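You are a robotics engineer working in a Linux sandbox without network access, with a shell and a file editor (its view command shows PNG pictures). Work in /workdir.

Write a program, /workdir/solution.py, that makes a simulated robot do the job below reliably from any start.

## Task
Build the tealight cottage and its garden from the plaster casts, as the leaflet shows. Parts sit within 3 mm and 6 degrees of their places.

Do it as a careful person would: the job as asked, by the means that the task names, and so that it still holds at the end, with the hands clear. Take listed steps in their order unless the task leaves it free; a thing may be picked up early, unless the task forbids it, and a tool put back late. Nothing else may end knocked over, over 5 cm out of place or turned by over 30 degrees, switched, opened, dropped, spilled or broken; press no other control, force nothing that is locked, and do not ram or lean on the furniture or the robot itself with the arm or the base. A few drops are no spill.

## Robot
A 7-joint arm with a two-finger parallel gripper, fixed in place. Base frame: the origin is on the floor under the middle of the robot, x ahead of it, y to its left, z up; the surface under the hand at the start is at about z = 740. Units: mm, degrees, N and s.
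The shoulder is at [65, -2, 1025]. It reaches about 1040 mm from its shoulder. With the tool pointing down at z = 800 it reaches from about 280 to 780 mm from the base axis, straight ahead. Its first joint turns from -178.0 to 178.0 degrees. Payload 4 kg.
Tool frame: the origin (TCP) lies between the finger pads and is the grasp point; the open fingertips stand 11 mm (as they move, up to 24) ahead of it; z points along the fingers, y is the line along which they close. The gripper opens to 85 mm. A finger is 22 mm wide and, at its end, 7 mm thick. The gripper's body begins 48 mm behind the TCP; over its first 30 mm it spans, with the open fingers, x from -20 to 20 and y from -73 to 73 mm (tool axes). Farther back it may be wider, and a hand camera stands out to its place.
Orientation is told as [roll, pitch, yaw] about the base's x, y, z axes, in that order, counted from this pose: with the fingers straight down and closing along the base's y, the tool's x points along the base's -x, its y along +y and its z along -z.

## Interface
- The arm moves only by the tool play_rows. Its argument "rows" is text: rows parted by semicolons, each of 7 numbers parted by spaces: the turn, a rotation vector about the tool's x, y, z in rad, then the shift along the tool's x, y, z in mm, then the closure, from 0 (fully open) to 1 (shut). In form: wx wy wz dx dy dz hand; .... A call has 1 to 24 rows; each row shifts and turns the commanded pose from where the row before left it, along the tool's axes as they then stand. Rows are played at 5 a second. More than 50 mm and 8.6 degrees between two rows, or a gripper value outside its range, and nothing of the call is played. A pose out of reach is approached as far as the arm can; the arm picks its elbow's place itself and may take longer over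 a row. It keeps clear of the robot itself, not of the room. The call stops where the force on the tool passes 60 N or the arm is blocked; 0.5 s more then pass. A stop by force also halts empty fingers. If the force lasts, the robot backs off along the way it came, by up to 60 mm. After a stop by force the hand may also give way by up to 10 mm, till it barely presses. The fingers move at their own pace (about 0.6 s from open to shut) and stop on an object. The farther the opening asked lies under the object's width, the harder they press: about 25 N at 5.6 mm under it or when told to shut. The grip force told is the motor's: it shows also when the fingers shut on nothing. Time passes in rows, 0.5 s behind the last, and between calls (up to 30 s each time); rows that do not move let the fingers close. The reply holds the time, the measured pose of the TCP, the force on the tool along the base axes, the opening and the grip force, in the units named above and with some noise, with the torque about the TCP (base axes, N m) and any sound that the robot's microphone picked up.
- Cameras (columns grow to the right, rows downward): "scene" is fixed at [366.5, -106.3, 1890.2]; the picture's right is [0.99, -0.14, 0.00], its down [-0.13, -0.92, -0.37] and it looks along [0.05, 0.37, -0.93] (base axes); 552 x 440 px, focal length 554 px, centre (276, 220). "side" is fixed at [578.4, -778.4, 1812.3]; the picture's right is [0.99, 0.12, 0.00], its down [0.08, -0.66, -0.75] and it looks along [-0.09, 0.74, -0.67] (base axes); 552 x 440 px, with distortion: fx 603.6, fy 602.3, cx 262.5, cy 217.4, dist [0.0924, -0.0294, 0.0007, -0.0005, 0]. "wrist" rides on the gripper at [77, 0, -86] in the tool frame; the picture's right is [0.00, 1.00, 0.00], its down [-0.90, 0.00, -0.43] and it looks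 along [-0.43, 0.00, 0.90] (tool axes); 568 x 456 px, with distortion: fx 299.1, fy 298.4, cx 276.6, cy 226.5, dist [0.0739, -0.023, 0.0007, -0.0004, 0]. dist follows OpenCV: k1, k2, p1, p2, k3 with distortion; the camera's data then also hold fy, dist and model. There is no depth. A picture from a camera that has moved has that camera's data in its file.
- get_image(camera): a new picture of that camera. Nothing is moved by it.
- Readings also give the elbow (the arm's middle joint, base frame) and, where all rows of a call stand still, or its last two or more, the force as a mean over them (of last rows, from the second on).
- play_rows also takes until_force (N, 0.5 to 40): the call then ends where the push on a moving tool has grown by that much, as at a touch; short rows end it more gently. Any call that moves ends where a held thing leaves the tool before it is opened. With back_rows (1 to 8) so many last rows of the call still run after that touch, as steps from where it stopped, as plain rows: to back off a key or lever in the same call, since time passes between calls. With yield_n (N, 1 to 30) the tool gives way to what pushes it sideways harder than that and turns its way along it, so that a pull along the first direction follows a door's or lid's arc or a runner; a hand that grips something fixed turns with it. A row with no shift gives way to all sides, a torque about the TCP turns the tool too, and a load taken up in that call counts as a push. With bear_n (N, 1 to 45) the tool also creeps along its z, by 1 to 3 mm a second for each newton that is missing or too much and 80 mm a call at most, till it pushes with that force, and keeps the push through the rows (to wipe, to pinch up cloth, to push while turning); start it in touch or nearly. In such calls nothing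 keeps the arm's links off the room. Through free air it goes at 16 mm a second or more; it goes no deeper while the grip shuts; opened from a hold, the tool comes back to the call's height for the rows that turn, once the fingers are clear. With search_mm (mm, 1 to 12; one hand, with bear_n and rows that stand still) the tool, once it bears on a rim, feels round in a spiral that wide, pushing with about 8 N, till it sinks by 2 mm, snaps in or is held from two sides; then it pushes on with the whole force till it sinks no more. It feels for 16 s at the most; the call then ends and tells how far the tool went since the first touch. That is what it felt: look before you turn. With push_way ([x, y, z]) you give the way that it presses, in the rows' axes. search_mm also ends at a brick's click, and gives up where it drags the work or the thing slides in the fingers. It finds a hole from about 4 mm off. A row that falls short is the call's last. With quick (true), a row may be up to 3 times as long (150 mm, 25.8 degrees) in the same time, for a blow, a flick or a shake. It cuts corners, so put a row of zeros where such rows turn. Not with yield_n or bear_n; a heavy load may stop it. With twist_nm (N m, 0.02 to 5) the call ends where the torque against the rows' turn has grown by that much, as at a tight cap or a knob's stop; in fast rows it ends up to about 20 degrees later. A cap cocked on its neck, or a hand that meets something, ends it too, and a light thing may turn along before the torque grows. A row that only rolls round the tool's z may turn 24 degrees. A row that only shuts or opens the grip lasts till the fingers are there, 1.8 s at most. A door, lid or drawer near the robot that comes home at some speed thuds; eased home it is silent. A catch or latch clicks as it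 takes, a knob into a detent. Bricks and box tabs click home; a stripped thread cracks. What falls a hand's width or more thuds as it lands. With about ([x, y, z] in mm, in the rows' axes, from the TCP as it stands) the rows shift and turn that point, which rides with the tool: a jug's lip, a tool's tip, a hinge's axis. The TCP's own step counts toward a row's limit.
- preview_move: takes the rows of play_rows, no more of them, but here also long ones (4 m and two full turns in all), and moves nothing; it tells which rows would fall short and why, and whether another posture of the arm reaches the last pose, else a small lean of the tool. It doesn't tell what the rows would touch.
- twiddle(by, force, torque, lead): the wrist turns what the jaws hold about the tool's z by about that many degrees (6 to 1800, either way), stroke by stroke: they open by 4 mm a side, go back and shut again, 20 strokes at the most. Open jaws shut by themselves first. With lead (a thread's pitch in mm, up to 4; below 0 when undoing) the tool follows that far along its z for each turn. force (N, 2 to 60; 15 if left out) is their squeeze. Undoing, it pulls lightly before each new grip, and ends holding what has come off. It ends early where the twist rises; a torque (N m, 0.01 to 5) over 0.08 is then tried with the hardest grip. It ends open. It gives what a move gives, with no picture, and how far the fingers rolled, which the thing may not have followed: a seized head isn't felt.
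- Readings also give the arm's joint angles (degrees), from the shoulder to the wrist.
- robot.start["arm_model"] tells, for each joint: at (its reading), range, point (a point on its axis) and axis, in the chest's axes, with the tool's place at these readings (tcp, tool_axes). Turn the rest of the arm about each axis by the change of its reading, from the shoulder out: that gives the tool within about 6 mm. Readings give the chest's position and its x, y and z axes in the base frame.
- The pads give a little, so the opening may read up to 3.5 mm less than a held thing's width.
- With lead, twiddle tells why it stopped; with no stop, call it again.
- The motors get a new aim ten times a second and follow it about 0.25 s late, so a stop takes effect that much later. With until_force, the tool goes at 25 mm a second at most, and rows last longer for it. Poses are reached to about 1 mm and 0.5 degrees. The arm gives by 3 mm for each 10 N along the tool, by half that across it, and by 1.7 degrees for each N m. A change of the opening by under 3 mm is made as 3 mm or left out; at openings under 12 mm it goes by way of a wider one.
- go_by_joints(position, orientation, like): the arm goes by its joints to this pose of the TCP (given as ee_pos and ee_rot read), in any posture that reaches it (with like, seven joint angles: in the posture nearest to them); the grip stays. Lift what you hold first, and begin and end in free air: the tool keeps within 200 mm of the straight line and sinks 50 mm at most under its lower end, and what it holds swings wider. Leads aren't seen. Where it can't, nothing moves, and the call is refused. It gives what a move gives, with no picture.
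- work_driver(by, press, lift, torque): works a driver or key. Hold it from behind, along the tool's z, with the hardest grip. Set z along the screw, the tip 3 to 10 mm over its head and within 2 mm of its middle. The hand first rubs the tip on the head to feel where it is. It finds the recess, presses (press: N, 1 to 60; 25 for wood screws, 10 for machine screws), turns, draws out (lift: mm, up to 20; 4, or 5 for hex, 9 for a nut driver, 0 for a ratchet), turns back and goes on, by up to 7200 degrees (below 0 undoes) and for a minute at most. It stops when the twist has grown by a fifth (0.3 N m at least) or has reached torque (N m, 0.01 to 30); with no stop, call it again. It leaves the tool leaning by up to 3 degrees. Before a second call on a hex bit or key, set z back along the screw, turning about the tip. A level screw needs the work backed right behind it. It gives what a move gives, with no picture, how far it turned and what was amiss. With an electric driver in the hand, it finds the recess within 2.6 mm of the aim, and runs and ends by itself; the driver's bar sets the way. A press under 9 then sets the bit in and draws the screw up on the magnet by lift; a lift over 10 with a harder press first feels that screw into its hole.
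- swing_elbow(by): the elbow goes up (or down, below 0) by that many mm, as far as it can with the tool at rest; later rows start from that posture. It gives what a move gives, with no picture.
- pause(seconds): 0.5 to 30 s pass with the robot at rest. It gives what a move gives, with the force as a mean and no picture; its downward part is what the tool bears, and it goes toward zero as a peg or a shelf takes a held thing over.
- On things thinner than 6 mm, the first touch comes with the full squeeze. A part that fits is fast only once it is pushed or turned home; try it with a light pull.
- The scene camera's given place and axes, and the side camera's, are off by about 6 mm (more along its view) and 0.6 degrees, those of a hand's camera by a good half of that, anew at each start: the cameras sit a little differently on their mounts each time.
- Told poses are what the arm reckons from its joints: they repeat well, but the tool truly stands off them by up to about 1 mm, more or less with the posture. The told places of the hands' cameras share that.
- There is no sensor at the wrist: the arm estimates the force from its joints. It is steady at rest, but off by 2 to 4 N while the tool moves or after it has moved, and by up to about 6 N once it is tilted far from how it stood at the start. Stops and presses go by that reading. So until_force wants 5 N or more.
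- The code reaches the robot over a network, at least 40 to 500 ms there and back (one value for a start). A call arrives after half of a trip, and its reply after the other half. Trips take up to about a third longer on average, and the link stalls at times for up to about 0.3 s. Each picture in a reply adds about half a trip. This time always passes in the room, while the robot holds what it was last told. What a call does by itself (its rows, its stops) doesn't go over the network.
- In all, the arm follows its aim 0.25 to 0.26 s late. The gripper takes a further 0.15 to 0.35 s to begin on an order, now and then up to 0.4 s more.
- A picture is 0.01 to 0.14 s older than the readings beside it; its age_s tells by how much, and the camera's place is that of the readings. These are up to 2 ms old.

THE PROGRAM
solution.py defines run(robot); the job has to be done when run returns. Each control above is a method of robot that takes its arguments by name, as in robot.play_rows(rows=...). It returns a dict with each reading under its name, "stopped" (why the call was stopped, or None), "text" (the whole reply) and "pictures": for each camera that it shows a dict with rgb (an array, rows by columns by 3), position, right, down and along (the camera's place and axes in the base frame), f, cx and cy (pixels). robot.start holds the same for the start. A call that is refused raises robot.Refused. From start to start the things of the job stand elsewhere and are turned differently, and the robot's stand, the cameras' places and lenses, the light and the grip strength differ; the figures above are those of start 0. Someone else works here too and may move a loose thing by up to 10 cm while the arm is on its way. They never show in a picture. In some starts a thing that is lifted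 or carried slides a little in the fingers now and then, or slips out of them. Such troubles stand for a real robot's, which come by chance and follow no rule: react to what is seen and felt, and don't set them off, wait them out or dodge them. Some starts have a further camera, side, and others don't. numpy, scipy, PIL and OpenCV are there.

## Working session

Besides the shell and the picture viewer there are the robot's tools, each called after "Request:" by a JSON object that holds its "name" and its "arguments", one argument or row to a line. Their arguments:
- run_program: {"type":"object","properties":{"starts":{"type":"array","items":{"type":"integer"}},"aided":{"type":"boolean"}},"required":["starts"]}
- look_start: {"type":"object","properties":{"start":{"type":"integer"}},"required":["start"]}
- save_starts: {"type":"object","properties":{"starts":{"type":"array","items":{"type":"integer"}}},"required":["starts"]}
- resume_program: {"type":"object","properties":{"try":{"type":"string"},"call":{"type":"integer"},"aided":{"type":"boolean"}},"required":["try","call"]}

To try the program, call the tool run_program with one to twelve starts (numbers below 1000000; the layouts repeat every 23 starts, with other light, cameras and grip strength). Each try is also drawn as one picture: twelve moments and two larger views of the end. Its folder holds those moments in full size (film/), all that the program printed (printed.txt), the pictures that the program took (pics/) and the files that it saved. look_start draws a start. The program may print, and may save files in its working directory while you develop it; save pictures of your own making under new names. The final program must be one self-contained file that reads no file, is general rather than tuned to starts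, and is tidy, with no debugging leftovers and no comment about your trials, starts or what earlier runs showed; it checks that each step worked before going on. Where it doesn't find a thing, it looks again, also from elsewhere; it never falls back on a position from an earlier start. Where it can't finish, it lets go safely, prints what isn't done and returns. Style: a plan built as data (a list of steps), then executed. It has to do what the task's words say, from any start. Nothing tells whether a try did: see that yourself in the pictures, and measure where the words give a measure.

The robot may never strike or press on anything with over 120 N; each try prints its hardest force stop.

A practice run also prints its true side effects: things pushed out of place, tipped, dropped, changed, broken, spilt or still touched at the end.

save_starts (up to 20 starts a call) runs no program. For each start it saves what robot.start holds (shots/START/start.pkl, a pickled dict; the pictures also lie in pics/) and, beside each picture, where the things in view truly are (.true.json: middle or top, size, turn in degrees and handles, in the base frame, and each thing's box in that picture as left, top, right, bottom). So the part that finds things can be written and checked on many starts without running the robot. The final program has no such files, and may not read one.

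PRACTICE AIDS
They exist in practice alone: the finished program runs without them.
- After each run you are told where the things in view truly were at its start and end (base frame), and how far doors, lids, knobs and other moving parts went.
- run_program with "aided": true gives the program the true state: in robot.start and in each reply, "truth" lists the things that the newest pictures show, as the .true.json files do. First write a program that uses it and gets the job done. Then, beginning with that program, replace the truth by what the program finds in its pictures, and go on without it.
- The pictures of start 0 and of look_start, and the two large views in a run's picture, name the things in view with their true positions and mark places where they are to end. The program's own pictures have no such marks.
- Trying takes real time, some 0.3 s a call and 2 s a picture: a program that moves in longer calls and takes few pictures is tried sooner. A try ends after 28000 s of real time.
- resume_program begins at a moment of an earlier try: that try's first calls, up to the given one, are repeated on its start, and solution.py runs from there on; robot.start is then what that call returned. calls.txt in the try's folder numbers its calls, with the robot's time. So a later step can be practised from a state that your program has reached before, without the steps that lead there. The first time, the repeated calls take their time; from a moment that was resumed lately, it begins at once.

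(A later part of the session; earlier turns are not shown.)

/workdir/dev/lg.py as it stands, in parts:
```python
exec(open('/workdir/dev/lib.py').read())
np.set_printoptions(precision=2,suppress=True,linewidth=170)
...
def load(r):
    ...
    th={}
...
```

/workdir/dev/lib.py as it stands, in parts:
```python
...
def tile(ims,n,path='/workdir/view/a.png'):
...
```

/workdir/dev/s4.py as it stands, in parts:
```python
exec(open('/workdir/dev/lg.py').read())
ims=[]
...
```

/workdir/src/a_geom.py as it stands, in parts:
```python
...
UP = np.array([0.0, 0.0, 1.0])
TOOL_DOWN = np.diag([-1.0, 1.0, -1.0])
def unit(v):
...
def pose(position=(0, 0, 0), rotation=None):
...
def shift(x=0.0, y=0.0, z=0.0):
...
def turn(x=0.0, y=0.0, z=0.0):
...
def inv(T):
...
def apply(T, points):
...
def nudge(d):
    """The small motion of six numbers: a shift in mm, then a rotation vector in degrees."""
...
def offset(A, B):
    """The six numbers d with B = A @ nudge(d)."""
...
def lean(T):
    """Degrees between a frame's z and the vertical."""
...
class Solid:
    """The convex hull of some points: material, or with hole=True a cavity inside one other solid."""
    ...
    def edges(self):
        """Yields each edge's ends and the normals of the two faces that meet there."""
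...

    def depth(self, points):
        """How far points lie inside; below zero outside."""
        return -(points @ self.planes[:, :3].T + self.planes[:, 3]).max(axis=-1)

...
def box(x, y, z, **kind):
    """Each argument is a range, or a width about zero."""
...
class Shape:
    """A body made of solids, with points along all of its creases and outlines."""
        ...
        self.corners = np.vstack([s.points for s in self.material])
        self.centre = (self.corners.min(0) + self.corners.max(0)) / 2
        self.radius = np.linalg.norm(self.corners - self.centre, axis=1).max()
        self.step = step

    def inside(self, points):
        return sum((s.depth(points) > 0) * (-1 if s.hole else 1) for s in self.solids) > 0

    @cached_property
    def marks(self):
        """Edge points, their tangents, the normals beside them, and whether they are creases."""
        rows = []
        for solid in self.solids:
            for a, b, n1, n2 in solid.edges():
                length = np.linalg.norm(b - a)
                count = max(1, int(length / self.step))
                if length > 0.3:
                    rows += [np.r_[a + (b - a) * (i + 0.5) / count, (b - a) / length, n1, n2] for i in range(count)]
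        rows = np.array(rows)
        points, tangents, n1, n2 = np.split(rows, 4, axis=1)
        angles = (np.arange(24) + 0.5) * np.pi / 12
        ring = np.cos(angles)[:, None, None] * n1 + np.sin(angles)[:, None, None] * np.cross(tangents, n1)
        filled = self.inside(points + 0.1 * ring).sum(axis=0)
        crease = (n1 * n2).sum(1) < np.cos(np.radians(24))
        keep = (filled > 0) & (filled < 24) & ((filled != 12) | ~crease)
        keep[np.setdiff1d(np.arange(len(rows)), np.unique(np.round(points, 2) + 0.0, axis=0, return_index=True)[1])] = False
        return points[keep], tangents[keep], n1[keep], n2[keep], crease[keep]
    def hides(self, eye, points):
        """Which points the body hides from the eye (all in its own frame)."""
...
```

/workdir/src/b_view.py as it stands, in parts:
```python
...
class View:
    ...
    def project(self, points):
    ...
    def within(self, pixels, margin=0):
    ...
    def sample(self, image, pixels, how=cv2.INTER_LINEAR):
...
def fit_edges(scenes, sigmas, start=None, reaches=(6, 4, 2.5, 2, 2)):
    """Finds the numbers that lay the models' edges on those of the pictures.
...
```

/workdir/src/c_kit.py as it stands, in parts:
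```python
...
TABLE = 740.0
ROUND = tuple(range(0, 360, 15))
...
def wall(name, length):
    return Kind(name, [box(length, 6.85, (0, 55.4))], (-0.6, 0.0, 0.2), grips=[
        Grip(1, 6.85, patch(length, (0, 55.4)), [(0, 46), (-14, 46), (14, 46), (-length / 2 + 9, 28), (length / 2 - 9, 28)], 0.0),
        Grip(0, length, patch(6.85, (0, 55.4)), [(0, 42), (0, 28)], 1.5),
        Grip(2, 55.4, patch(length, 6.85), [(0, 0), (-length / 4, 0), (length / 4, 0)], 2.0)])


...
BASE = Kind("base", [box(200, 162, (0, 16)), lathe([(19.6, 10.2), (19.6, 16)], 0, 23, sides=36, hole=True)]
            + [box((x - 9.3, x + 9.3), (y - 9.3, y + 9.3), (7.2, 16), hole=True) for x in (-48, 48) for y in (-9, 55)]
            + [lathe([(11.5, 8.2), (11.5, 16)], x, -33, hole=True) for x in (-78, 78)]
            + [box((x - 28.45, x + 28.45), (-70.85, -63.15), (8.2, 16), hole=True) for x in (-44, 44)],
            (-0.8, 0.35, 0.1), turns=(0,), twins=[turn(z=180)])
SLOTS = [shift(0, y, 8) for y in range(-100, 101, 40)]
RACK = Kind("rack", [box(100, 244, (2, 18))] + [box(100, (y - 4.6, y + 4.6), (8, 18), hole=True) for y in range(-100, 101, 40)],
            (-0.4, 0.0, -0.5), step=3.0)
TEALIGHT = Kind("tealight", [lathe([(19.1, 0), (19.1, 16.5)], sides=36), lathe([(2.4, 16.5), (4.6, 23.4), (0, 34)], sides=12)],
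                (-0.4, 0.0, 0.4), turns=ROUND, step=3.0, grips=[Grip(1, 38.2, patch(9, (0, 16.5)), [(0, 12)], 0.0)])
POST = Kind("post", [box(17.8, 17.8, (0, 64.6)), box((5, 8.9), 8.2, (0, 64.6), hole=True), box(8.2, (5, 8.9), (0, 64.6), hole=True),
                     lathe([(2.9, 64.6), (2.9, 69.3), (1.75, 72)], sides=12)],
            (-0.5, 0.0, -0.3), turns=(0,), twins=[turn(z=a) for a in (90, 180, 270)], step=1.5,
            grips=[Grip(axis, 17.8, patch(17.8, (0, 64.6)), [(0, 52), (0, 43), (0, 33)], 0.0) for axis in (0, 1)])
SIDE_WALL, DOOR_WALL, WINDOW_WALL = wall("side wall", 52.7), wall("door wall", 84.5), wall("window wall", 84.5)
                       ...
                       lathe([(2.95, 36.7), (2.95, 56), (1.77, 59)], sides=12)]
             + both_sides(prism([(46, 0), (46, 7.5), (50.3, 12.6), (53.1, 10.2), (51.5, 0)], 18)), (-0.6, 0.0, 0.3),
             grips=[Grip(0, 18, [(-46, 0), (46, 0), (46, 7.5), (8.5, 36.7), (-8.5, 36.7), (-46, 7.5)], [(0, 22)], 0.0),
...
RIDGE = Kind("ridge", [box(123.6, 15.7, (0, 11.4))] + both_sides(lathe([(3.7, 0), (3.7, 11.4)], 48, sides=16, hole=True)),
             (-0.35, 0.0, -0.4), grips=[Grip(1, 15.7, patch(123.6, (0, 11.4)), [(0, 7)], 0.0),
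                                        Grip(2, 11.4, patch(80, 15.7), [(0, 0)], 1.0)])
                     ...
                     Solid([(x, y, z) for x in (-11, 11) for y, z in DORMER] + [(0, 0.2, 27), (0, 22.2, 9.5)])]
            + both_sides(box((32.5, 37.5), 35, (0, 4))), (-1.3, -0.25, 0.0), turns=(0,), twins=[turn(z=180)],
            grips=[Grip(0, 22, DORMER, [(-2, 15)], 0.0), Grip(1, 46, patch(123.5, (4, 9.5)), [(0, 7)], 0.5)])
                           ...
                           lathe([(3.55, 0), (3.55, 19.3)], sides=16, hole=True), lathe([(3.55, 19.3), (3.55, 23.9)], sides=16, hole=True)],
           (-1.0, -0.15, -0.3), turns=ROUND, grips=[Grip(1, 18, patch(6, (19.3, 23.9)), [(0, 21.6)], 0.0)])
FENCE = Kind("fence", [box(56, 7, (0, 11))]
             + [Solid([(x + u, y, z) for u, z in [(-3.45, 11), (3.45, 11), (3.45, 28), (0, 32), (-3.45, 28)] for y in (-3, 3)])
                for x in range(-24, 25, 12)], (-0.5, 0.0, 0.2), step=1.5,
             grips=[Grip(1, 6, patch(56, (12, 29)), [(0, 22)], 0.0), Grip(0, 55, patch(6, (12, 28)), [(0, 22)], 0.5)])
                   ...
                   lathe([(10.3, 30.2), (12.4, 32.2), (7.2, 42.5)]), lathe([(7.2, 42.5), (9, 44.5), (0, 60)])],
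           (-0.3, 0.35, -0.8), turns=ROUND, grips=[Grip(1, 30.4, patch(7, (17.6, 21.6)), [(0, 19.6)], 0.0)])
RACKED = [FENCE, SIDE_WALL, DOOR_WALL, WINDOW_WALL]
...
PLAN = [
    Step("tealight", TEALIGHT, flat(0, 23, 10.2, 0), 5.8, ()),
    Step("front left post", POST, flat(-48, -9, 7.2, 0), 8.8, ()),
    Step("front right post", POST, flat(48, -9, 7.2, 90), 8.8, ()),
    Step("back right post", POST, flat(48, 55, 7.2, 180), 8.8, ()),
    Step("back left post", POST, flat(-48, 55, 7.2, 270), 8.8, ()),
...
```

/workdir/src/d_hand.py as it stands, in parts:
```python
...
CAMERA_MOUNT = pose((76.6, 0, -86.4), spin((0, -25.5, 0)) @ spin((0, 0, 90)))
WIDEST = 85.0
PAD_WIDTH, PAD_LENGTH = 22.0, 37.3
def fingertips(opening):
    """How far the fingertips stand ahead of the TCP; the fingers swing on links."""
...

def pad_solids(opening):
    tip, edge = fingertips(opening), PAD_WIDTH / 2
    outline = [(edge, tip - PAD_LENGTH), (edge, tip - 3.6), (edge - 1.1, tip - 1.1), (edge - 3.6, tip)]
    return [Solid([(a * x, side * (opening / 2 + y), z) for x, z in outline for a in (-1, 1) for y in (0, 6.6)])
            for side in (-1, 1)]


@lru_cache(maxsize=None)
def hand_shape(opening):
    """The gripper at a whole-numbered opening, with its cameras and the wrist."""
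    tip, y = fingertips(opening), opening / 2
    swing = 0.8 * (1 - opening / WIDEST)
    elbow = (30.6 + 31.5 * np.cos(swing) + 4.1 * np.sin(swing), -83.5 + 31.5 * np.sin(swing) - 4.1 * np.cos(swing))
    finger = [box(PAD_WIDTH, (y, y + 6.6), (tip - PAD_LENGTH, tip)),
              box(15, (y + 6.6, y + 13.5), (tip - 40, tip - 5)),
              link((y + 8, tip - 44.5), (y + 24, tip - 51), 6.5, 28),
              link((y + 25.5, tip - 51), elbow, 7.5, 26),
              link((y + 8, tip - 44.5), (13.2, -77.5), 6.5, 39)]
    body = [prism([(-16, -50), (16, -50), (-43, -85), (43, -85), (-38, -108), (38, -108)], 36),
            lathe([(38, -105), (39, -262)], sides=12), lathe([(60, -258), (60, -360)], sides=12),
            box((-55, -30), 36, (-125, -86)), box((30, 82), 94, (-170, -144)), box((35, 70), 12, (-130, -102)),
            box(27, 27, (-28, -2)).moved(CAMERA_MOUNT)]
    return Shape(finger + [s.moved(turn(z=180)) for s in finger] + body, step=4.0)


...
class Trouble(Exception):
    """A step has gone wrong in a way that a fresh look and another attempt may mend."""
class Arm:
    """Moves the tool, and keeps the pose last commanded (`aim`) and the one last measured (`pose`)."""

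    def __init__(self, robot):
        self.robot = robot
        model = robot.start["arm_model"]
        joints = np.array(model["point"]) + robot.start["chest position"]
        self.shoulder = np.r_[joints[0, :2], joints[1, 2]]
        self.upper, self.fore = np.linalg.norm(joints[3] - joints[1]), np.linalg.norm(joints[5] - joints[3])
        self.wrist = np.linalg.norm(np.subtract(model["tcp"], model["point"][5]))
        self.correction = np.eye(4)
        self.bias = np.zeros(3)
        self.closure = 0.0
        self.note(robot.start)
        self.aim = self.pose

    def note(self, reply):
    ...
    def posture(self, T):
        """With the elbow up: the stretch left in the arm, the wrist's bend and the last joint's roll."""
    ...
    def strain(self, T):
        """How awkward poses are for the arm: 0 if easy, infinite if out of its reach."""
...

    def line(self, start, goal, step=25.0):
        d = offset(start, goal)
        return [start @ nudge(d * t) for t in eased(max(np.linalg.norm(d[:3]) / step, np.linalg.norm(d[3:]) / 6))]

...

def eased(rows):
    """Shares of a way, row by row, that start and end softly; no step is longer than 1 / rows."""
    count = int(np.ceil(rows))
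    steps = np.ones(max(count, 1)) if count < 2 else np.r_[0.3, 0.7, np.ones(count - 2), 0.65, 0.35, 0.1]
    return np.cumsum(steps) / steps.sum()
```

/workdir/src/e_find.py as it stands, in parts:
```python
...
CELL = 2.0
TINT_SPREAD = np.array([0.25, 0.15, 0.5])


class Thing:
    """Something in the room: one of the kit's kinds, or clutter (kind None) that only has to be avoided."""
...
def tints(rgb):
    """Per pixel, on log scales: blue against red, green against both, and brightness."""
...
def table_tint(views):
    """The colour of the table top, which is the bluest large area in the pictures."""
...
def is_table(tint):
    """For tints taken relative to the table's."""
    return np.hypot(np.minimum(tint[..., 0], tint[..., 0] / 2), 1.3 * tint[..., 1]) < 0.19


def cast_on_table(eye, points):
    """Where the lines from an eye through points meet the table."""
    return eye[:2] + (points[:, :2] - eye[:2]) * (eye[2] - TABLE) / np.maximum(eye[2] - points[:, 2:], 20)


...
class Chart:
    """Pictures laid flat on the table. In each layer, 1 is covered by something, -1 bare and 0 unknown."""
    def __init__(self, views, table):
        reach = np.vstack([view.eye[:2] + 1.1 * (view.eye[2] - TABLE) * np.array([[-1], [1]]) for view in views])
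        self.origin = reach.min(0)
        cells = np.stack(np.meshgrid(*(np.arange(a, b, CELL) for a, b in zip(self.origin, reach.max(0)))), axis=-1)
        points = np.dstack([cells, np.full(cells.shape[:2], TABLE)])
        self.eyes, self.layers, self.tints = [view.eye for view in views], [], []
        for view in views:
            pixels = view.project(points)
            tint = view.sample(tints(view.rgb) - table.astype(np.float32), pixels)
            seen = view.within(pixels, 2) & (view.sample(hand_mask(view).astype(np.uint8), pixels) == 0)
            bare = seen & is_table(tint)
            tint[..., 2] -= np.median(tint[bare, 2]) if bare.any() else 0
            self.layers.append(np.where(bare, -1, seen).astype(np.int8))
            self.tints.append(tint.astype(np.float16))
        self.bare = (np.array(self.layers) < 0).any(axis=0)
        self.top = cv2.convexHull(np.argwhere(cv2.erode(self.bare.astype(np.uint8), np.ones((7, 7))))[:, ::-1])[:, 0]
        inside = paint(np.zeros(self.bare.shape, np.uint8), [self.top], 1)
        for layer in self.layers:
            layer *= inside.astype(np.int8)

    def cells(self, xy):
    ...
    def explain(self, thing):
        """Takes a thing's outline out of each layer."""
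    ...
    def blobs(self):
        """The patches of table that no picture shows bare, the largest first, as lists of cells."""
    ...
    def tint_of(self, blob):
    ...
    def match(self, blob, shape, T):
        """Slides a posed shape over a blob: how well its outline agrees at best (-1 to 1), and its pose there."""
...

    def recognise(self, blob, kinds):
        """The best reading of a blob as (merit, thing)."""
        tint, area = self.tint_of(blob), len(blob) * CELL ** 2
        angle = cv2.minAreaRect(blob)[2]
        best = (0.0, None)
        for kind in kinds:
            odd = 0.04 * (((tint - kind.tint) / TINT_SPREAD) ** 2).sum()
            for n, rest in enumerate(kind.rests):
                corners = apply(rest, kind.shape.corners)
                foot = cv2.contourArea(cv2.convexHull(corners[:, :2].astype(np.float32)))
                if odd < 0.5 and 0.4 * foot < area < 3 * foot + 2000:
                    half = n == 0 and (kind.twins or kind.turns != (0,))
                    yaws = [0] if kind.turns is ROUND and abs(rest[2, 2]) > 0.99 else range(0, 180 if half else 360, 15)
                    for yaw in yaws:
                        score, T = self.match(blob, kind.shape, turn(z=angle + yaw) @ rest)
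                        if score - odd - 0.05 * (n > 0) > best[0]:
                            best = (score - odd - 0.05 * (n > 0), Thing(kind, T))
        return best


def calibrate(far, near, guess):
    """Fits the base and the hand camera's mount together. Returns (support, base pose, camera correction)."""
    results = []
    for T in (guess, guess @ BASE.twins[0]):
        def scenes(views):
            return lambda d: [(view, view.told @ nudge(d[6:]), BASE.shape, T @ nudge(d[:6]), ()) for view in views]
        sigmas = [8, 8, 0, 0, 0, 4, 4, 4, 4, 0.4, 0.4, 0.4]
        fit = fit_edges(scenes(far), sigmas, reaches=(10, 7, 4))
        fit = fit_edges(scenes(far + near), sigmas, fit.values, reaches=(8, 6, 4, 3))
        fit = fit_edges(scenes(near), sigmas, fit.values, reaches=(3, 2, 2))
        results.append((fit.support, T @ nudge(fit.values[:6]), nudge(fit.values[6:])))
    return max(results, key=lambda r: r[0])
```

View /workdir/view/a.png

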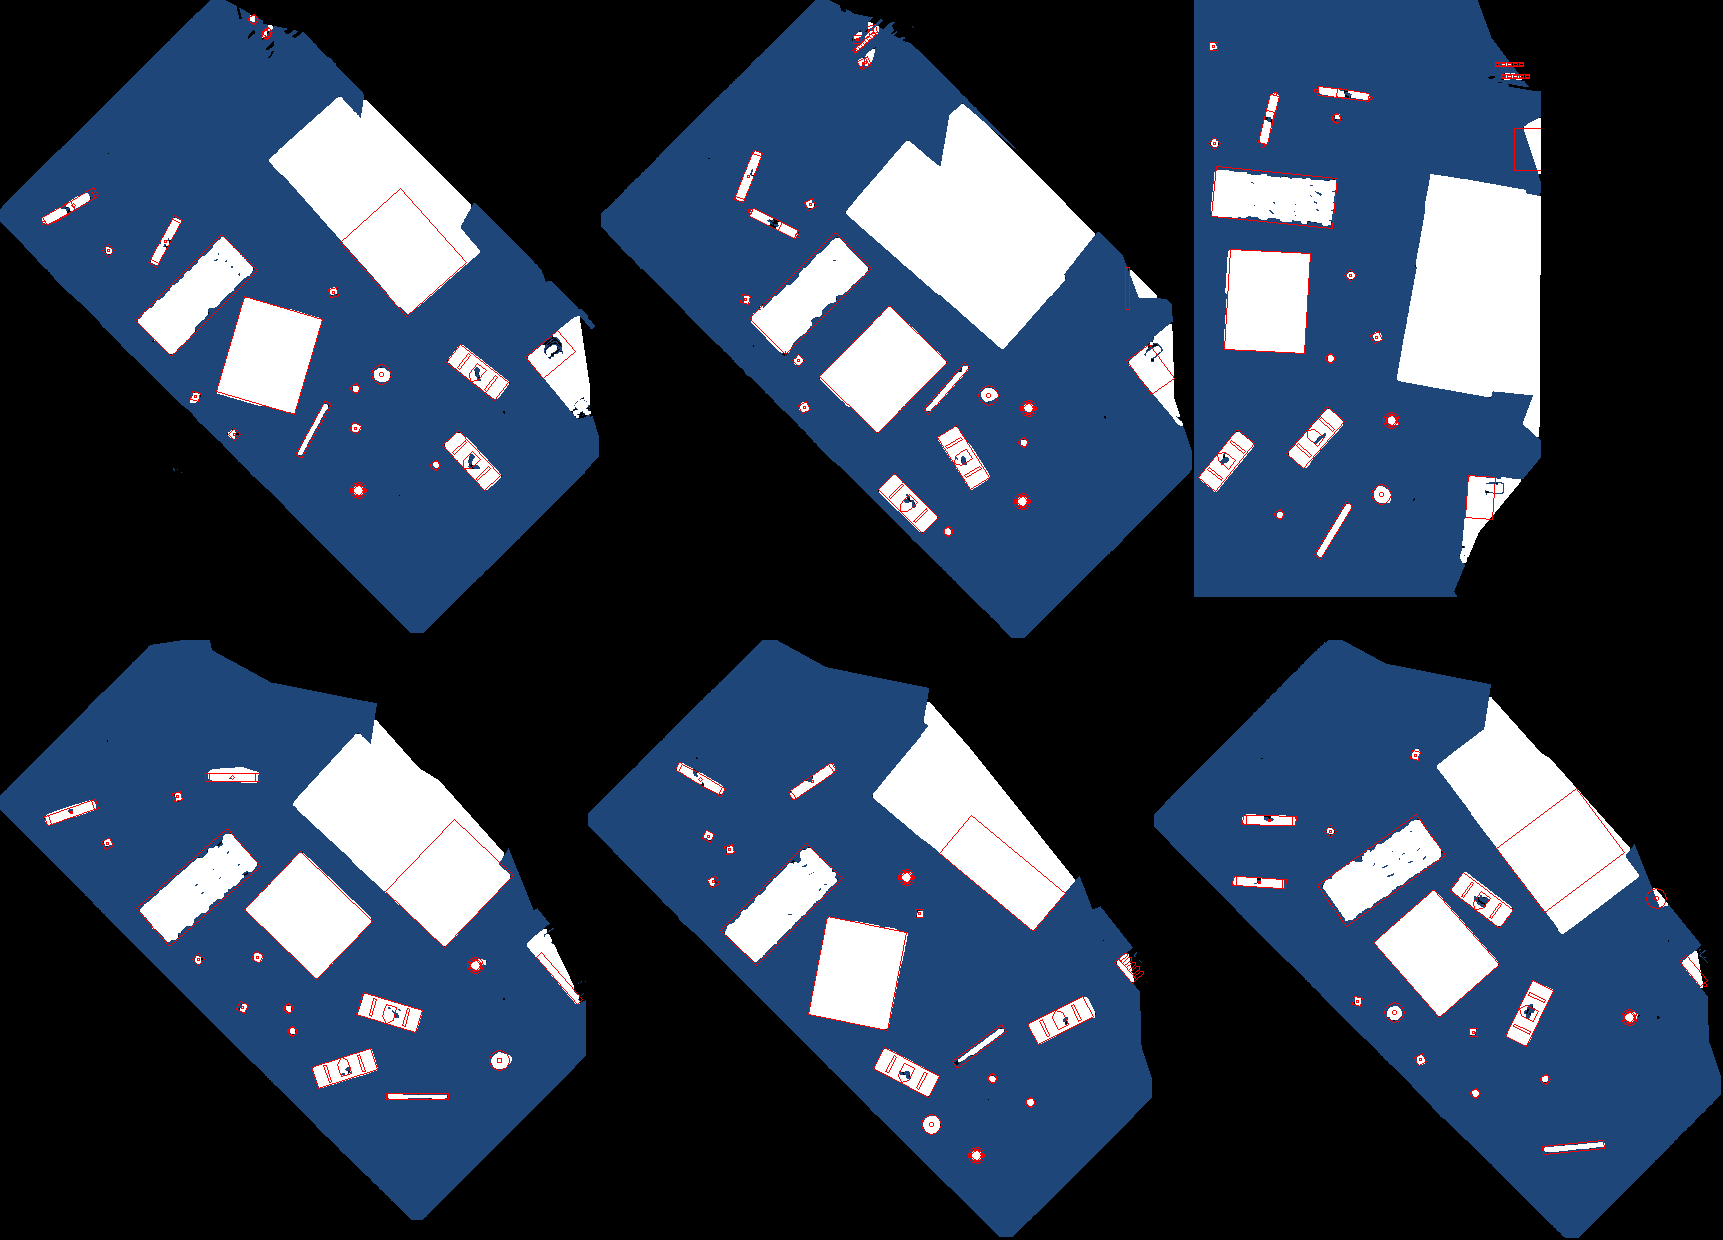

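```bash
cd /workdir && python3 - <<'E'
import re
p='src/e_find.py';s=open(p).read()
s=s.replace("""            bare = seen & is_table(tint)
""","""            bare = without_specks(seen & is_table(tint), 300 / CELL ** 2)
""")
s=s.replace("1.3 * tint[..., 1]) < 0.19","1.3 * tint[..., 1]) < 0.165")
s=s.replace('''def cast_on_table''','''def without_specks(mask, least):
    _, labels, stats, _ = cv2.connectedComponentsWithStats(mask.astype(np.uint8), connectivity=4)
    return mask & (stats[:, cv2.CC_STAT_AREA] >= least)[labels]


def cast_on_table''')
a=s.index("    def recognise");b=s.index("def calibrate")
s=s[:a]+'''    def recognise(self, blob, kind):
        """How well a blob reads as a thing of this kind, and the thing."""
        odd = 0.04 * (((self.tint_of(blob) - kind.tint) / TINT_SPREAD) ** 2).sum()
        angle = cv2.minAreaRect(blob)[2]
        merit, best = 0.0, None
        for n, rest in enumerate(kind.rests):
            foot = cv2.contourArea(cv2.convexHull(apply(rest, kind.shape.corners)[:, :2].astype(np.float32)))
            if odd < 0.35 and 0.2 * foot < len(blob) * CELL ** 2 < 2 * foot + 6000:
                yaws = [0] if kind.turns is ROUND and abs(rest[2, 2]) > 0.99 else range(0, 360 if n else 180, 15)
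                for yaw in yaws:
                    score, T = self.match(blob, kind.shape, turn(z=angle + yaw) @ rest)
                    if score - odd - 0.08 * (n > 0) > merit:
                        merit, best = score - odd - 0.08 * (n > 0), Thing(kind, T)
        return merit, best

    def find(self, wanted):
        """Finds things of the wanted kinds (listed as often as they occur), the surest first."""
        wanted, found = list(wanted), []
        for _ in range(2):
            readings = [(*self.recognise(blob, kind), n) for n, blob in enumerate(self.blobs()) for kind in set(wanted)]
            taken = set()
            for merit, thing, n in sorted(readings, key=lambda r: -r[0]):
                if merit > 0.55 and n not in taken and thing.kind in wanted:
                    taken.add(n)
                    wanted.remove(thing.kind)
                    found.append(thing)
                    thing.merit = merit
                    self.explain(thing)
            if not taken:
                break
        return found

    def clutter(self, robot):
        """Whatever else covers the table, as bodies to keep clear of. A very large patch is the leaflet."""
        things = []
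        for blob in self.blobs():
            foot = self.origin + CELL * cv2.approxPolyDP(cv2.convexHull(blob), 1.5, True)[:, 0]
            if len(blob) * CELL ** 2 > 45000:
                sides = [(a, b) for a, b in zip(foot, np.roll(foot, -1, axis=0)) if np.linalg.norm(b - a) > 250]
                a, b = min(sides or [(foot[0], foot[len(foot) // 2])], key=lambda s: np.linalg.norm((s[0] + s[1]) / 2 - robot[:2]))
                away = unit([a[1] - b[1], b[0] - a[0]])
                away *= np.sign(away @ (foot.mean(0) - a))
                points = [np.r_[end + back * away, z] for end in (a, b) for back, z in LEAFLET_PROFILE]
            else:
                points = [np.r_[corner + grow, z] for corner in foot for z in (0, 70) for grow in ((2, 0), (0, 2), (-2, -2))]
            things.append(Thing(None, shift(z=TABLE), Shape([Solid(points)])))
        return things


def locate(kind, T, views, sigmas, others=(), reaches=(6, 4, 2.5, 2, 2), axes=None):
    """Refines a pose by edges. The sigmas hold for motions in `axes`, by default upright at the thing's middle."""
    frame = shift(*apply(T, kind.shape.centre)) if axes is None else axes
    local = inv(frame) @ T
    fit = fit_edges(lambda d: [(view, view.T, kind.shape, frame @ nudge(d) @ local, others) for view in views], sigmas, reaches=reaches)
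    return fit.support, frame @ nudge(fit.values) @ local


def redness(thing, views, others):
    """How red a wall is where a door would be."""
    values = [0.0]
    for view in views:
        eye = apply(inv(thing.T), view.eye)
        points = apply(thing.T, [(x, 3.5 * np.sign(eye[1]), z) for x in (-4, 0, 4) for z in range(13, 32, 3)])
        pixels = view.project(points)
        shown = view.within(pixels, 3) & (abs(unit(eye)[1]) > 0.2)
        for shape, T in list(others) + view.screens:
            shown &= ~shape.hides(apply(inv(T), view.eye), apply(inv(T), points))
        values += list(-view.sample(tints(view.rgb), pixels)[shown, 1])
    return np.median(values)


def racked_parts(rack, views, wanted):
    """The parts of the wanted kinds that stand in the rack."""
    found = []
    for slot in SLOTS:
        place = rack.T @ slot
        fits = [(*locate(kind, place, views, [5, 0.7, 0, 0, 0, 0.7], [rack.body], (5, 3, 2), axes=place), kind)
                for kind in (FENCE, SIDE_WALL, WINDOW_WALL)]
        support, T, kind = max(fits, key=lambda fit: fit[0])
        print(kind.name, np.round([f[0] for f in fits], 2), offset(place, T).round(1))
        if support > 0.45:
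            found.append(Thing(kind, T))
    for thing in found:
        red = redness(thing, views, [t.body for t in found + [rack] if t is not thing])
        print(round(red, 2), end=' ')
        if thing.kind is WINDOW_WALL and red > 0.15:
            thing.kind = DOOR_WALL
    return [thing for thing in found if thing.kind in wanted]


'''+s[b:]
s=s.replace("TINT_SPREAD = np.array([0.25, 0.15, 0.5])","TINT_SPREAD = np.array([0.25, 0.15, 0.5])\nLEAFLET_PROFILE = [(-3, 0), (125, 265), (300, 265), (300, 0)]")
open(p,'w').write(s)
p='src/c_kit.py';s=open(p).read()
for a,b in [("(-0.6, 0.0, 0.2), grips","(-0.43, 0.0, 0.2), grips"),("(-0.8, 0.35, 0.1)","(-0.69, 0.3, 0.0)"),("(-0.4, 0.0, 0.4), turns=ROUND","(-0.31, 0.0, 0.33), turns=ROUND"),
 ("(-0.5, 0.0, -0.3), turns","(-0.4, 0.0, -0.6), turns"),("(-0.6, 0.0, 0.3),","(-0.44, 0.0, 0.05),"),("(-0.35, 0.0, -0.4), grips","(-0.37, -0.03, -0.4), grips"),
 ("(-1.3, -0.25, 0.0)","(-1.16, -0.24, -0.25)"),("(-1.0, -0.15, -0.3)","(-0.8, -0.12, -0.7)"),("(-0.5, 0.0, 0.2), step","(-0.35, 0.0, 0.2), step"),("(-0.3, 0.35, -0.8)","(-0.32, 0.35, -0.9)")]:
    assert a in s,a
    s=s.replace(a,b)
open(p,'w').write(s)
E
cat > dev/s5.py <<'E'
exec(open('/workdir/dev/lg.py').read())
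ims=[]
for r in sys.argv[1:]:
    A=load(r);V=[v for v in A if v.tag=='survey'];C=[v for v in A if v.tag=='cal']
    tt=table_tint(V)
    if not os.path.exists(r+'/corr.pkl'):
        s,T,corr=calibrate(V,C,Chart(V,tt).find([BASE])[0].T);pickle.dump((corr,T),open(r+'/corr.pkl','wb'))
    corr,T=pickle.load(open(r+'/corr.pkl','rb'))
    for v in A: v.T=v.told@corr
    t=time.time();ch=Chart(V,tt);ch.explain(Thing(BASE,T))
    rack=ch.find([RACK])[0];s,rack.T=locate(RACK,rack.T,V,[5,5,0,0,0,3]);print(r,'rack',round(s,2))
    R=racked_parts(rack,V,RACKED)
    for x in R: ch.explain(x)
    F=ch.find([s.kind for s in PLAN if s.kind not in RACKED]);CL=ch.clutter(np.zeros(3))
    print('\n',len(F),len(CL),'; '.join('%s%s %.2f'%(x.kind.name,'' if x.T[2,2]>.99 else '(LYING)',x.merit) for x in F),'%.1fs'%(time.time()-t))
    im=np.zeros(ch.bare.shape+(3,),'uint8');im[ch.bare]=(120,70,30)
    for th in F+R+CL+[rack]:
        for s in th.shape.material: cv2.polylines(im,[cv2.convexHull(ch.cells(apply(th.T,s.points)).round().astype('int32'))],True,(0,255,255) if th.kind else (0,0,255))
    x,y,w,h=cv2.boundingRect(ch.top);ims.append(im[y:y+h,x:x+w][::-1])
    pickle.dump([(x.kind and x.kind.name,x.T,None if x.kind else x.shape.corners) for x in [Thing(BASE,T),rack]+R+F+CL],open(r+'/world.pkl','wb'))
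tile(ims,3)
E
python3 dev/s5.py runs/007* runs/008_start{0,10,2,3,9}
```

```text
runs/007_start5 rack 0.74
window wall [0.31 0.62 0.76] [-0.7  0.   0.   0.   0.   0.1]
window wall [0.44 0.69 0.79] [-0.7  0.3  0.   0.   0.   0.6]
side wall [0.41 0.82 0.54] [-0.2  0.   0.   0.   0.   0.4]
side wall [0.49 0.9  0.54] [-0.5  0.   0.   0.   0.   0.1]
fence [0.87 0.34 0.24] [ 0.1  0.1  0.   0.   0.  -0. ]
fence [0.85 0.4  0.28] [0.3 0.2 0.  0.  0.  0. ]
0.0 0.11 -0.04 -0.04 -0.02 -0.02 
 14 2 tealight 0.90; gable 0.88; chimney pot 0.88; chimney pot 0.88; slab 0.87; post 0.87; post 0.86; fir 0.86; slab 0.85; gable 0.82; ridge 0.82; fir 0.81; post 0.80; post 0.74 7.7s
runs/008_start0 rack 0.58
window wall [0.39 0.46 0.52] [-1.1 -0.2  0.   0.   0.  -0. ]
side wall [0.34 0.47 0.47] [-0.1 -0.2  0.   0.   0.   0. ]
side wall [0.36 0.49 0.38] [ 0.9 -0.1  0.   0.   0.   0.3]
side wall [0.43 0.49 0.32] [ 1.2 -0.3  0.   0.   0.   0.2]
fence [0.54 0.4  0.36] [ 0.1 -0.2  0.   0.   0.   0. ]
fence [0.58 0.38 0.39] [-0.9 -0.2  0.   0.   0.  -0. ]
-0.04 0.09 -0.05 -0.05 0.0 0.0 
 14 7 slab 0.87; gable 0.87; chimney pot 0.87; fir 0.87; gable 0.85; slab 0.83; post 0.83; post 0.83; post 0.82; tealight 0.82; chimney pot 0.81; post 0.81; fir 0.80; ridge 0.78 10.0s
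runs/008_start10 rack 0.67
window wall [0.39 0.71 0.9 ] [-0.2 -0.2  0.   0.   0.  -0. ]
window wall [0.43 0.72 0.94] [-0.2 -0.2  0.   0.   0.  -0.1]
side wall [0.33 0.89 0.56] [ 0.  -0.2  0.   0.   0.   0.1]
side wall [0.33 0.86 0.58] [-0.3 -0.   0.   0.   0.   0.2]
fence [0.85 0.6  0.45] [-0.2 -0.2  0.   0.   0.  -0. ]
fence [0.73 0.34 0.27] [ 0.1 -0.3  0.   0.   0.   0. ]
-0.02 0.12 -0.03 -0.02 0.0 0.0 
 14 6 post 0.90; gable 0.89; post 0.88; chimney pot 0.87; gable 0.86; slab 0.86; tealight 0.85; slab 0.85; ridge 0.83; post 0.82; post 0.82; chimney pot 0.82; fir 0.81; fir 0.80 11.6s
runs/008_start2 rack 0.55
window wall [0.45 0.43 0.5 ] [-1.4  0.7  0.   0.   0.   0.1]
window wall [0.43 0.58 0.63] [-0.8  0.2  0.   0.   0.   0.4]
side wall [0.41 0.55 0.4 ] [-0.9 -0.1  0.   0.   0.  -0.2]
side wall [0.4  0.44 0.39] [-0.9 -0.4  0.   0.   0.   0.1]
side wall [0.47 0.5  0.46] [ 0.5 -1.5  0.   0.   0.  -0.1]
fence [0.66 0.42 0.36] [-0.4  1.1  0.   0.   0.  -0.1]
-0.04 0.08 -0.06 -0.02 -0.02 
 14 5 chimney pot 0.86; gable 0.85; slab 0.85; tealight 0.84; post 0.83; post 0.82; slab 0.82; chimney pot 0.81; ridge 0.80; post 0.80; fir 0.80; fir 0.78; gable 0.75; post 0.68 10.6s
runs/008_start3 rack 0.65
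window wall [0.25 0.65 0.85] [ 1.   0.1  0.   0.   0.  -0.2]
window wall [0.44 0.62 0.78] [ 0.8  0.2  0.   0.   0.  -0.1]
side wall [0.42 0.88 0.53] [ 0.5  0.2  0.   0.   0.  -0.1]
side wall [0.38 0.85 0.53] [ 0.5  0.1  0.   0.   0.  -0.2]
fence [0.81 0.31 0.25] [ 0.  -0.2  0.   0.   0.   0. ]
fence [0.81 0.33 0.37] [-0.1 -0.1  0.   0.   0.  -0.1]
-0.03 0.09 -0.04 -0.04 -0.02 -0.01 
 14 2 tealight 0.86; chimney pot 0.85; slab 0.84; fir 0.84; post 0.84; slab 0.84; fir 0.83; post 0.82; chimney pot 0.81; gable 0.79; post 0.79; gable 0.79; post 0.79; ridge 0.77 9.1s
runs/008_start9 rack 0.6
window wall [0.4  0.53 0.61] [ 1.7 -0.1  0.   0.   0.   0.1]
window wall [0.39 0.46 0.57] [ 1.   0.2  0.   0.   0.  -0.6]
side wall [0.38 0.63 0.46] [ 1.   0.6  0.   0.   0.  -0.4]
side wall [0.34 0.75 0.56] [ 0.9  0.4  0.   0.   0.  -0.1]
fence [0.84 0.35 0.28] [ 0.7  0.4  0.   0.   0.  -0. ]
fence [0.79 0.35 0.33] [0.3 0.3 0.  0.  0.  0. ]
-0.04 0.11 -0.04 -0.04 -0.02 -0.03 
 14 3 chimney pot 0.88; gable 0.88; slab 0.87; slab 0.86; post 0.85; chimney pot 0.84; fir 0.82; gable 0.82; post 0.81; fir 0.81; post 0.80; tealight 0.79; post 0.77; ridge 0.76 11.1s
```

```bash
cd /workdir && python3 - <<'E'
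p='src/a_geom.py';s=open(p).read()
s=s.replace('''    def depth(self, points):''','''    @cached_property
    def ways(self):
        """The directions of its long edges."""
        ways = [unit(b - a) for a, b, _, _ in self.edges() if np.linalg.norm(b - a) > 12]
        kept = [UP]
        for way in ways:
            if np.abs(np.array(kept) @ way).max() < 0.97:
                kept.append(way)
        return np.array(kept)

    def depth(self, points):''')
open(p,'w').write(s)
p='src/d_hand.py';s=open(p).read()
a=s.index("def pad_solids");b=s.index("@lru_cache(maxsize=None)\ndef hand_shape")
s=s[:a]+'''def pad_outline(opening):
    """A pad's face in the tool's x and z."""
    tip, edge = fingertips(opening), PAD_WIDTH / 2
    half = [(edge, tip - PAD_LENGTH), (edge, tip - 3.6), (edge - 1.1, tip - 1.1), (edge - 3.6, tip)]
    return np.array(half + [(-x, z) for x, z in half[::-1]])


'''+s[b:]
s=s.replace("finger = [box(PAD_WIDTH, (y, y + 6.6), (tip - PAD_LENGTH, tip)),","finger = [Solid([(x, y + thick, z) for x, z in pad_outline(opening) for thick in (0, 6.6)]),")
s=s.replace("and keeps the pose last commanded (`aim`) and the one last measured (`pose`).","and keeps its last measured pose.")
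s=s.replace("""        self.note(robot.start)
        self.aim = self.pose
""","""        self.note(robot.start)
""")
a=s.index("    def line(self");b=s.index("def eased")
s=s[:a]+'''    def within_reach(self, T):
        """The pose, drawn toward the robot as far as the arm's length requires."""
        inward = unit((self.shoulder - T[:3, 3]) * (1, 1, 0))
        for _ in range(4):
            T = shift(*inward * max(9 - self.posture(T)[0], 0)) @ T
        return T

    def rows(self, start, poses):
        steps = [offset(a, b) for a, b in zip([start] + poses, poses)]
        return ";".join("%.6f %.6f %.6f %.3f %.3f %.3f %.4f" % (*np.radians(d[3:]), *d[:3], self.closure) for d in steps)

    def play(self, poses, rest=0, **options):
        """Runs through poses and stands still for some rows. Returns why the arm stopped early, if it did."""
        start = self.pose
        poses = list(poses) + [(list(poses) or [start])[-1]] * rest
        for chunk in np.array_split(np.arange(len(poses)), -(-len(poses) // 24)):
            part = [poses[i] for i in chunk]
            reply = self.robot.play_rows(rows=self.rows(start, part), **options)
            self.note(reply)
            start = part[-1]
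            miss = offset(start, self.pose)
            if reply["stopped"] or np.linalg.norm(miss[:3]) > 12 or np.linalg.norm(miss[3:]) > 4:
                return reply["stopped"] or "fell short"
        return None

    def move(self, poses, rest=1, **options):
        stopped = self.play(poses, rest, **options)
        if stopped:
            raise Trouble(f"the arm stopped: {stopped}")

    def settle(self, goal, point, way, tolerance, tries=5):
        """Brings a point on the tool closely onto the line through its goal, coming in along that line each time."""
        for attempt in range(tries):
            miss = apply(self.pose, point) - apply(goal, point)
            askew = np.linalg.norm(offset(goal, self.pose)[3:])
            if np.linalg.norm(np.cross(miss, way)) < tolerance and abs(miss @ way) < 0.7 and askew < 0.35:
                return
            aim = self.pose @ nudge(offset(self.pose, goal) * (0.7 if attempt else 1.0))
            self.move([shift(*way * back) @ aim for back in (3, 3, 1.5, 0)])

    def jaws(self, opening):
        self.closure = float(np.clip(1 - opening / WIDEST, 0, 1))
        self.play([], rest=1)
        self.play([], rest=1)

    def by_joints(self, T):
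        angles = Rotation.from_matrix(T[:3, :3] @ TOOL_DOWN).as_euler("xyz", degrees=True)
        self.note(self.robot.go_by_joints(position=T[:3, 3].tolist(), orientation=angles.tolist()))


def line(start, goal, step=25.0):
    d = offset(start, goal)
    rows = max(np.linalg.norm(d[:3]) / step, np.linalg.norm(d[3:]) / 6)
    return [start @ nudge(d * t) for t in eased(rows)] if rows > 0.01 else []


'''+s[b:]
open(p,'w').write(s)
E
cat > src/f_plan.py <<'E'
# ---------------------------------------------------------------- choosing grasps and ways

LEAST_GAP, EASY_GAP, TRAVEL_GAP = 1.0, 6.0, 12.0
JAW_PLAY = 12
STILL = np.zeros(3)
TABLE_TOP = Thing(None, np.eye(4), Shape([box(4000, 4000, (0, TABLE))]))


def blocks(shape, T):
    return [(apply(T, s.points), s.planes[:, :3] @ T[:3, :3].T, s.ways @ T[:3, :3].T) for s in shape.material]


def separation(a, b, sweep, enough):
    """At least how far apart two convex blocks stay while the first one is swept along."""
    def along(axes):
        pa, pb, moved = a[0] @ axes.T, b[0] @ axes.T, axes @ sweep
        return np.maximum(pb.min(0) - pa.max(0) - np.maximum(moved, 0), pa.min(0) + np.minimum(moved, 0) - pb.max(0)).max()

    apart = along(np.vstack([a[1], b[1]]))
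    if apart < enough:
        axes = np.cross(np.vstack([a[2], unit(sweep)])[:, None], np.vstack([a[2], b[2]])).reshape(-1, 3)
        apart = max(apart, along(unit(np.vstack([axes, b[0].mean(0) - a[0].mean(0)]))))
    return apart


class Room:
    """Things that a moving body has to keep clear of."""

    def __init__(self, things):
        self.things = things
        self.blocks = [block for thing in things for block in blocks(*thing.body)]
        self.low = np.array([block[0].min(0) for block in self.blocks])
        self.high = np.array([block[0].max(0) for block in self.blocks])

    def gap(self, shape, T, sweep=STILL, enough=EASY_GAP):
        least = enough
        for block in blocks(shape, T):
            low, high = block[0].min(0) + np.minimum(sweep, 0), block[0].max(0) + np.maximum(sweep, 0)
            for k in np.flatnonzero(((self.low < high + least) & (self.high > low - least)).all(axis=1)):
                least = min(least, separation(block, self.blocks[k], sweep, least))
                if least < LEAST_GAP:
                    return least
        return least

    def hides(self, eye, point):
        return any(t.shape.hides(apply(inv(t.T), eye), apply(inv(t.T), [point]))[0] for t in self.things)


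class Grasp:
    """The tool's pose in a part's frame, the part's width there, and the middle of the contact (tool frame)."""

    def __init__(self, kind, tool, width, contact, cost=0.0):
        self.kind, self.tool, self.width, self.contact, self.cost = kind, tool, width, contact, cost
        self.opening = int(min(width + JAW_PLAY, WIDEST))

    @cached_property
    def fits(self):
        """Whether the hand gets round the part without touching it."""
        part = Room([Thing(self.kind, np.eye(4))])
        return all(part.gap(hand_shape(o), self.tool, -80 * self.tool[:3, 2], 2.0) >= LEAST_GAP
                   for o in (self.opening, int(self.width + 4)))


@lru_cache(maxsize=None)
def grasps(kind):
    """Many ways to lay the pads on a part; those with a small or lopsided contact cost more."""
    found = []
    for grip in kind.grips:
        if grip.width > WIDEST - 6:
            continue
        closing, plane = np.eye(3)[grip.axis], np.delete(np.eye(3), grip.axis, axis=0)
        face, pad, family = np.float32(grip.face), pad_outline(grip.width), []
        for angle, (rank, spot), deep, aside in itertools.product(
                np.radians(np.arange(0, 360, 10)), enumerate(grip.spots), (3.5, 5, 7, 10, 14), (0, -5, 5)):
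            ahead, across = np.array([np.sin(angle), np.cos(angle)]), np.array([np.cos(angle), -np.sin(angle)])
            origin = spot + ahead * (deep - fingertips(grip.width)) + across * aside
            area, overlap = cv2.intersectConvexConvex(np.float32(origin + pad @ [across, ahead]), face)
            if area > 10:
                family.append((min(area, 380), origin, ahead @ plane, overlap.reshape(-1, 2).mean(0),
                               0.25 * rank + 0.02 * abs(aside) + 0.01 * abs(deep - 9)))
        most = max(member[0] for member in family)
        for (area, origin, z, middle, cost), side in itertools.product(family, (1, -1)):
            if area > 0.3 * most:
                tool = pose(origin @ plane, np.array([np.cross(side * closing, z), side * closing, z]).T)
                found.append(Grasp(kind, tool, grip.width, apply(inv(tool), middle @ plane),
                                   grip.cost + cost + 3 * (1 - area / most) ** 1.5))
    return found


class Station:
    """Where a part is taken or left: its poses there (any will do), the way it is drawn out, and what stands around.

    The tool may lean by about `easy_lean` degrees before that costs much.
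    """

    def __init__(self, arm, room, poses, lift, easy_lean):
        self.arm, self.room, self.poses, self.lift, self.easy_lean = arm, room, np.array(poses), lift, easy_lean

    def estimate(self, tools):
        """Costs by reach and lean alone, for each of some grasps (rows) and each of the poses (columns)."""
        T = self.poses[None] @ tools[:, None]
        leaning = np.degrees(np.arccos(np.clip(-T[..., 2, 2], -1, 1)))
        cost = self.arm.strain(T) + (leaning / self.easy_lean) ** 2
        return np.where((leaning < 62) & (self.arm.posture(shift(*self.lift) @ T)[0] > 5), cost, np.inf)

    def choose(self, grasp, estimates, limit=np.inf):
        """The cheapest pose at which the hand has room with this grasp, and its cost."""
        best = (limit, None)
        for k in np.argsort(estimates):
            if estimates[k] >= best[0]:
                break
            T = self.poses[k] @ grasp.tool
            gap = self.room.gap(hand_shape(int(grasp.width)), T, self.lift)
            if gap >= LEAST_GAP:
                gap = self.room.gap(hand_shape(grasp.opening), T, -70 * T[:3, 2], gap)
            if gap >= LEAST_GAP:
                blind = self.room.hides((T @ CAMERA_MOUNT)[:3, 3], apply(self.poses[k], grasp.kind.shape.centre) + 0.2 * self.lift)
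                cost = estimates[k] + 1.2 * (1 - gap / EASY_GAP) ** 2 + 1.5 * blind
                if cost < best[0]:
                    best = (cost, self.poses[k])
        return best

    def suit(self, grasp):
        return self.choose(grasp, self.estimate(grasp.tool[None])[0])


Move = namedtuple("Move", "cost grasp source target")


def best_move(kind, source, target, limit):
    """The cheapest grasp that serves at both stations, or None if all cost more than the limit."""
    options = grasps(kind)
    tools = np.array([grasp.tool for grasp in options])
    here, there = source.estimate(tools), target.estimate(tools)
    bounds = here.min(1) + there.min(1) + [grasp.cost for grasp in options]
    best = None
    for n in np.argsort(bounds):
        grasp = options[n]
        if bounds[n] >= limit - 0.1:
            break
        if grasp.fits:
            end_cost, end = target.choose(grasp, there[n], limit - grasp.cost - here[n].min())
            start_cost, start = source.choose(grasp, here[n], limit - grasp.cost - end_cost) if end is not None else (0, None)
            if start is not None:
                limit = grasp.cost + start_cost + end_cost
                best = Move(limit, grasp, start, end)
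    return best


def clear_way(path, bodies, room, margin):
    """Whether bodies that ride on the tool keep a margin all along a path."""
    return all(room.gap(shape, a @ T, b[:3, 3] - a[:3, 3], margin) >= margin
               for a, b in zip(path, path[1:] + path[-1:]) for shape, T in bodies)


def route(arm, goal, bodies, room, pace):
    """The lowest way from the tool's pose to a goal: up, round the robot, and down."""
    start = arm.pose
    for level in min(start[2, 3], goal[2, 3]) + np.r_[0:120:20, 120:400:35]:
        a, b = (arm.within_reach(shift(z=level - T[2, 3]) @ T) if level > T[2, 3] else T for T in (start, goal))
        arc = [arm.within_reach(T) for T in arm.arc(a, b, arm.roll, pace)]
        if clear_way([a] + arc, bodies, room, TRAVEL_GAP):
            return line(start, a, 30 * pace) + arc + line(arc[-1], goal, 30 * pace)
    raise Trouble("there is no clear way")
E
cat > dev/s6.py <<'E'
exec(open('/workdir/dev/lg.py').read())
KINDS={k.name:k for k in PARTS+[BASE,RACK]}
class FR: pass
def fakearm(s):
    r=FR();r.start=pickle.load(open(f'shots/{s}/start.pkl','rb'));return Arm(r)
for r in sys.argv[1:]:
    s=int(r.split('start')[1]);arm=fakearm(s)
    W=[Thing(KINDS.get(n),T,None if n else Shape([Solid(c)])) for n,T,c in pickle.load(open(r+'/world.pkl','rb'))]
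    base=W[0];R=[t for t in W if t.kind in RACKED]
    lw=[t for t in R if t.kind is WINDOW_WALL]
    if len(lw)==2: lw[1].kind=DOOR_WALL
    print(r)
    for step in PLAN:
        t0=time.time();res=[]
        Q=base.T@step.place
        for th in [t for t in W if t.kind is step.kind and not hasattr(t,'built')]:
            room=Room([TABLE_TOP]+[t for t in W if t is not th])
            src=Station(arm,room,[th.T@turn(z=a) for a in step.kind.turns],UP*40,45)
            dst=Station(arm,room,[Q@turn(z=a) for a in step.kind.turns],Q[:3,2]*(step.depth+15),25)
            m=best_move(step.kind,src,dst,8);res.append((m.cost if m else 99,m,th))
        if not res: print(step.name,'missing');continue
        c,m,th=min(res,key=lambda x:x[0])
        if m:
            A,B=m.source@m.grasp.tool,m.target@m.grasp.tool
            print(' %-18s cost %.1f (g %.1f) w %.0f r %.0f lean %.0f/%.0f tipz %.0f roll %.0f/%.0f'%(step.name,c,m.grasp.cost,m.grasp.width,np.hypot(*(th.centre-arm.shoulder)[:2]),180-lean(A),180-lean(B),apply(m.grasp.tool,(0,0,fingertips(m.grasp.width)))[2],arm.posture(A)[2],arm.posture(B)[2]),'%.1fs'%(time.time()-t0))
        else: print(' ',step.name,'NONE %.1fs'%(time.time()-t0))
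        th.T=Q;th.built=1
E
python3 dev/s6.py runs/007_start5 runs/008_start3
```

```text
runs/007_start5
 tealight           cost 2.6 (g 1.3) w 38 r 798 lean 20/20 tipz 10 roll 22/-55 0.5s
 front left post    cost 0.0 (g 0.0) w 18 r 591 lean 0/0 tipz 42 roll 49/5 0.4s
 front right post   cost 0.0 (g 0.0) w 18 r 521 lean 0/0 tipz 42 roll -65/13 0.0s
 back right post    cost 0.2 (g 0.0) w 18 r 613 lean 10/10 tipz 42 roll -84/14 0.0s
 back left post     cost 0.3 (g 0.0) w 18 r 438 lean 10/10 tipz 42 roll -132/6 0.0s
  window wall NONE 0.5s
 left wall          cost 0.0 (g 0.0) w 7 r 621 lean 0/0 tipz 36 roll -99/5 0.6s
 right wall         cost 0.2 (g 0.0) w 7 r 581 lean 10/10 tipz 36 roll 93/15 0.1s
 door wall          cost 0.0 (g 0.0) w 7 r 660 lean 0/0 tipz 36 roll -98/99 0.4s
 left gable         cost 0.1 (g 0.1) w 18 r 671 lean 0/0 tipz 12 roll -24/5 0.1s
 right gable        cost 0.3 (g 0.1) w 18 r 758 lean 10/10 tipz 11 roll 15/15 0.0s
 ridge              cost 2.2 (g 1.3) w 16 r 700 lean 0/0 tipz 4 roll 22/-81 0.6s
  back slab NONE 0.1s
 front slab         cost 1.6 (g 1.1) w 22 r 557 lean 30/8 tipz 14 roll 63/11 0.0s
 left chimney pot   cost 0.2 (g 0.0) w 18 r 618 lean 10/10 tipz 12 roll 100/-76 0.1s
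 right chimney pot  cost 0.2 (g 0.0) w 18 r 665 lean 10/10 tipz 12 roll -110/128 0.0s
 left fence         cost 1.2 (g 0.8) w 55 r 542 lean 10/10 tipz 15 roll -15/8 0.8s
 right fence        cost 1.5 (g 0.8) w 55 r 502 lean 10/10 tipz 15 roll -17/19 0.3s
 left fir           cost 0.6 (g 0.1) w 30 r 721 lean 10/10 tipz 14 roll 117/82 1.0s
 right fir          cost 3.8 (g 0.2) w 30 r 893 lean 40/40 tipz 20 roll -43/124 0.3s
runs/008_start3
 tealight           cost 3.0 (g 1.3) w 38 r 818 lean 20/20 tipz 10 roll 3/-110 0.5s
 front left post    cost 0.0 (g 0.0) w 18 r 426 lean 0/0 tipz 42 roll 72/-96 0.1s
 front right post   cost 0.0 (g 0.0) w 18 r 401 lean 0/0 tipz 42 roll 105/3 0.0s
 back right post    cost 0.0 (g 0.0) w 18 r 610 lean 0/0 tipz 42 roll 31/92 0.0s
 back left post     cost 0.3 (g 0.0) w 18 r 721 lean 10/10 tipz 42 roll -69/92 0.0s
 window wall        cost 0.0 (g 0.0) w 7 r 648 lean 0/0 tipz 36 roll 66/-92 0.0s
 left wall          cost 0.0 (g 0.0) w 7 r 575 lean 0/0 tipz 36 roll -117/-6 0.1s
 right wall         cost 0.0 (g 0.0) w 7 r 540 lean 0/0 tipz 36 roll 61/2 0.0s
 door wall          cost 0.0 (g 0.0) w 7 r 611 lean 0/0 tipz 36 roll -115/88 0.0s
 left gable         cost 0.0 (g 0.0) w 18 r 673 lean 0/0 tipz 12 roll -78/-6 0.0s
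  right gable NONE 0.0s
 ridge              cost 1.5 (g 1.3) w 16 r 643 lean 0/0 tipz 4 roll -9/88 0.3s
  back slab NONE 0.0s
 front slab         cost 1.6 (g 1.1) w 22 r 639 lean 30/8 tipz 14 roll -81/-2 0.0s
 left chimney pot   cost 0.0 (g 0.0) w 18 r 469 lean 0/0 tipz 12 roll -127/99 0.1s
 right chimney pot  cost 0.0 (g 0.0) w 18 r 450 lean 0/0 tipz 12 roll 59/-73 0.0s
 left fence         cost 1.3 (g 0.8) w 55 r 505 lean 10/10 tipz 15 roll -45/-9 0.5s
 right fence        cost 1.5 (g 0.8) w 55 r 471 lean 10/10 tipz 15 roll -51/4 0.3s
 left fir           cost 0.6 (g 0.1) w 30 r 495 lean 10/10 tipz 14 roll -113/-111 1.2s
 right fir          cost 1.7 (g 0.2) w 30 r 835 lean 20/20 tipz 15 roll -7/128 0.1s
```

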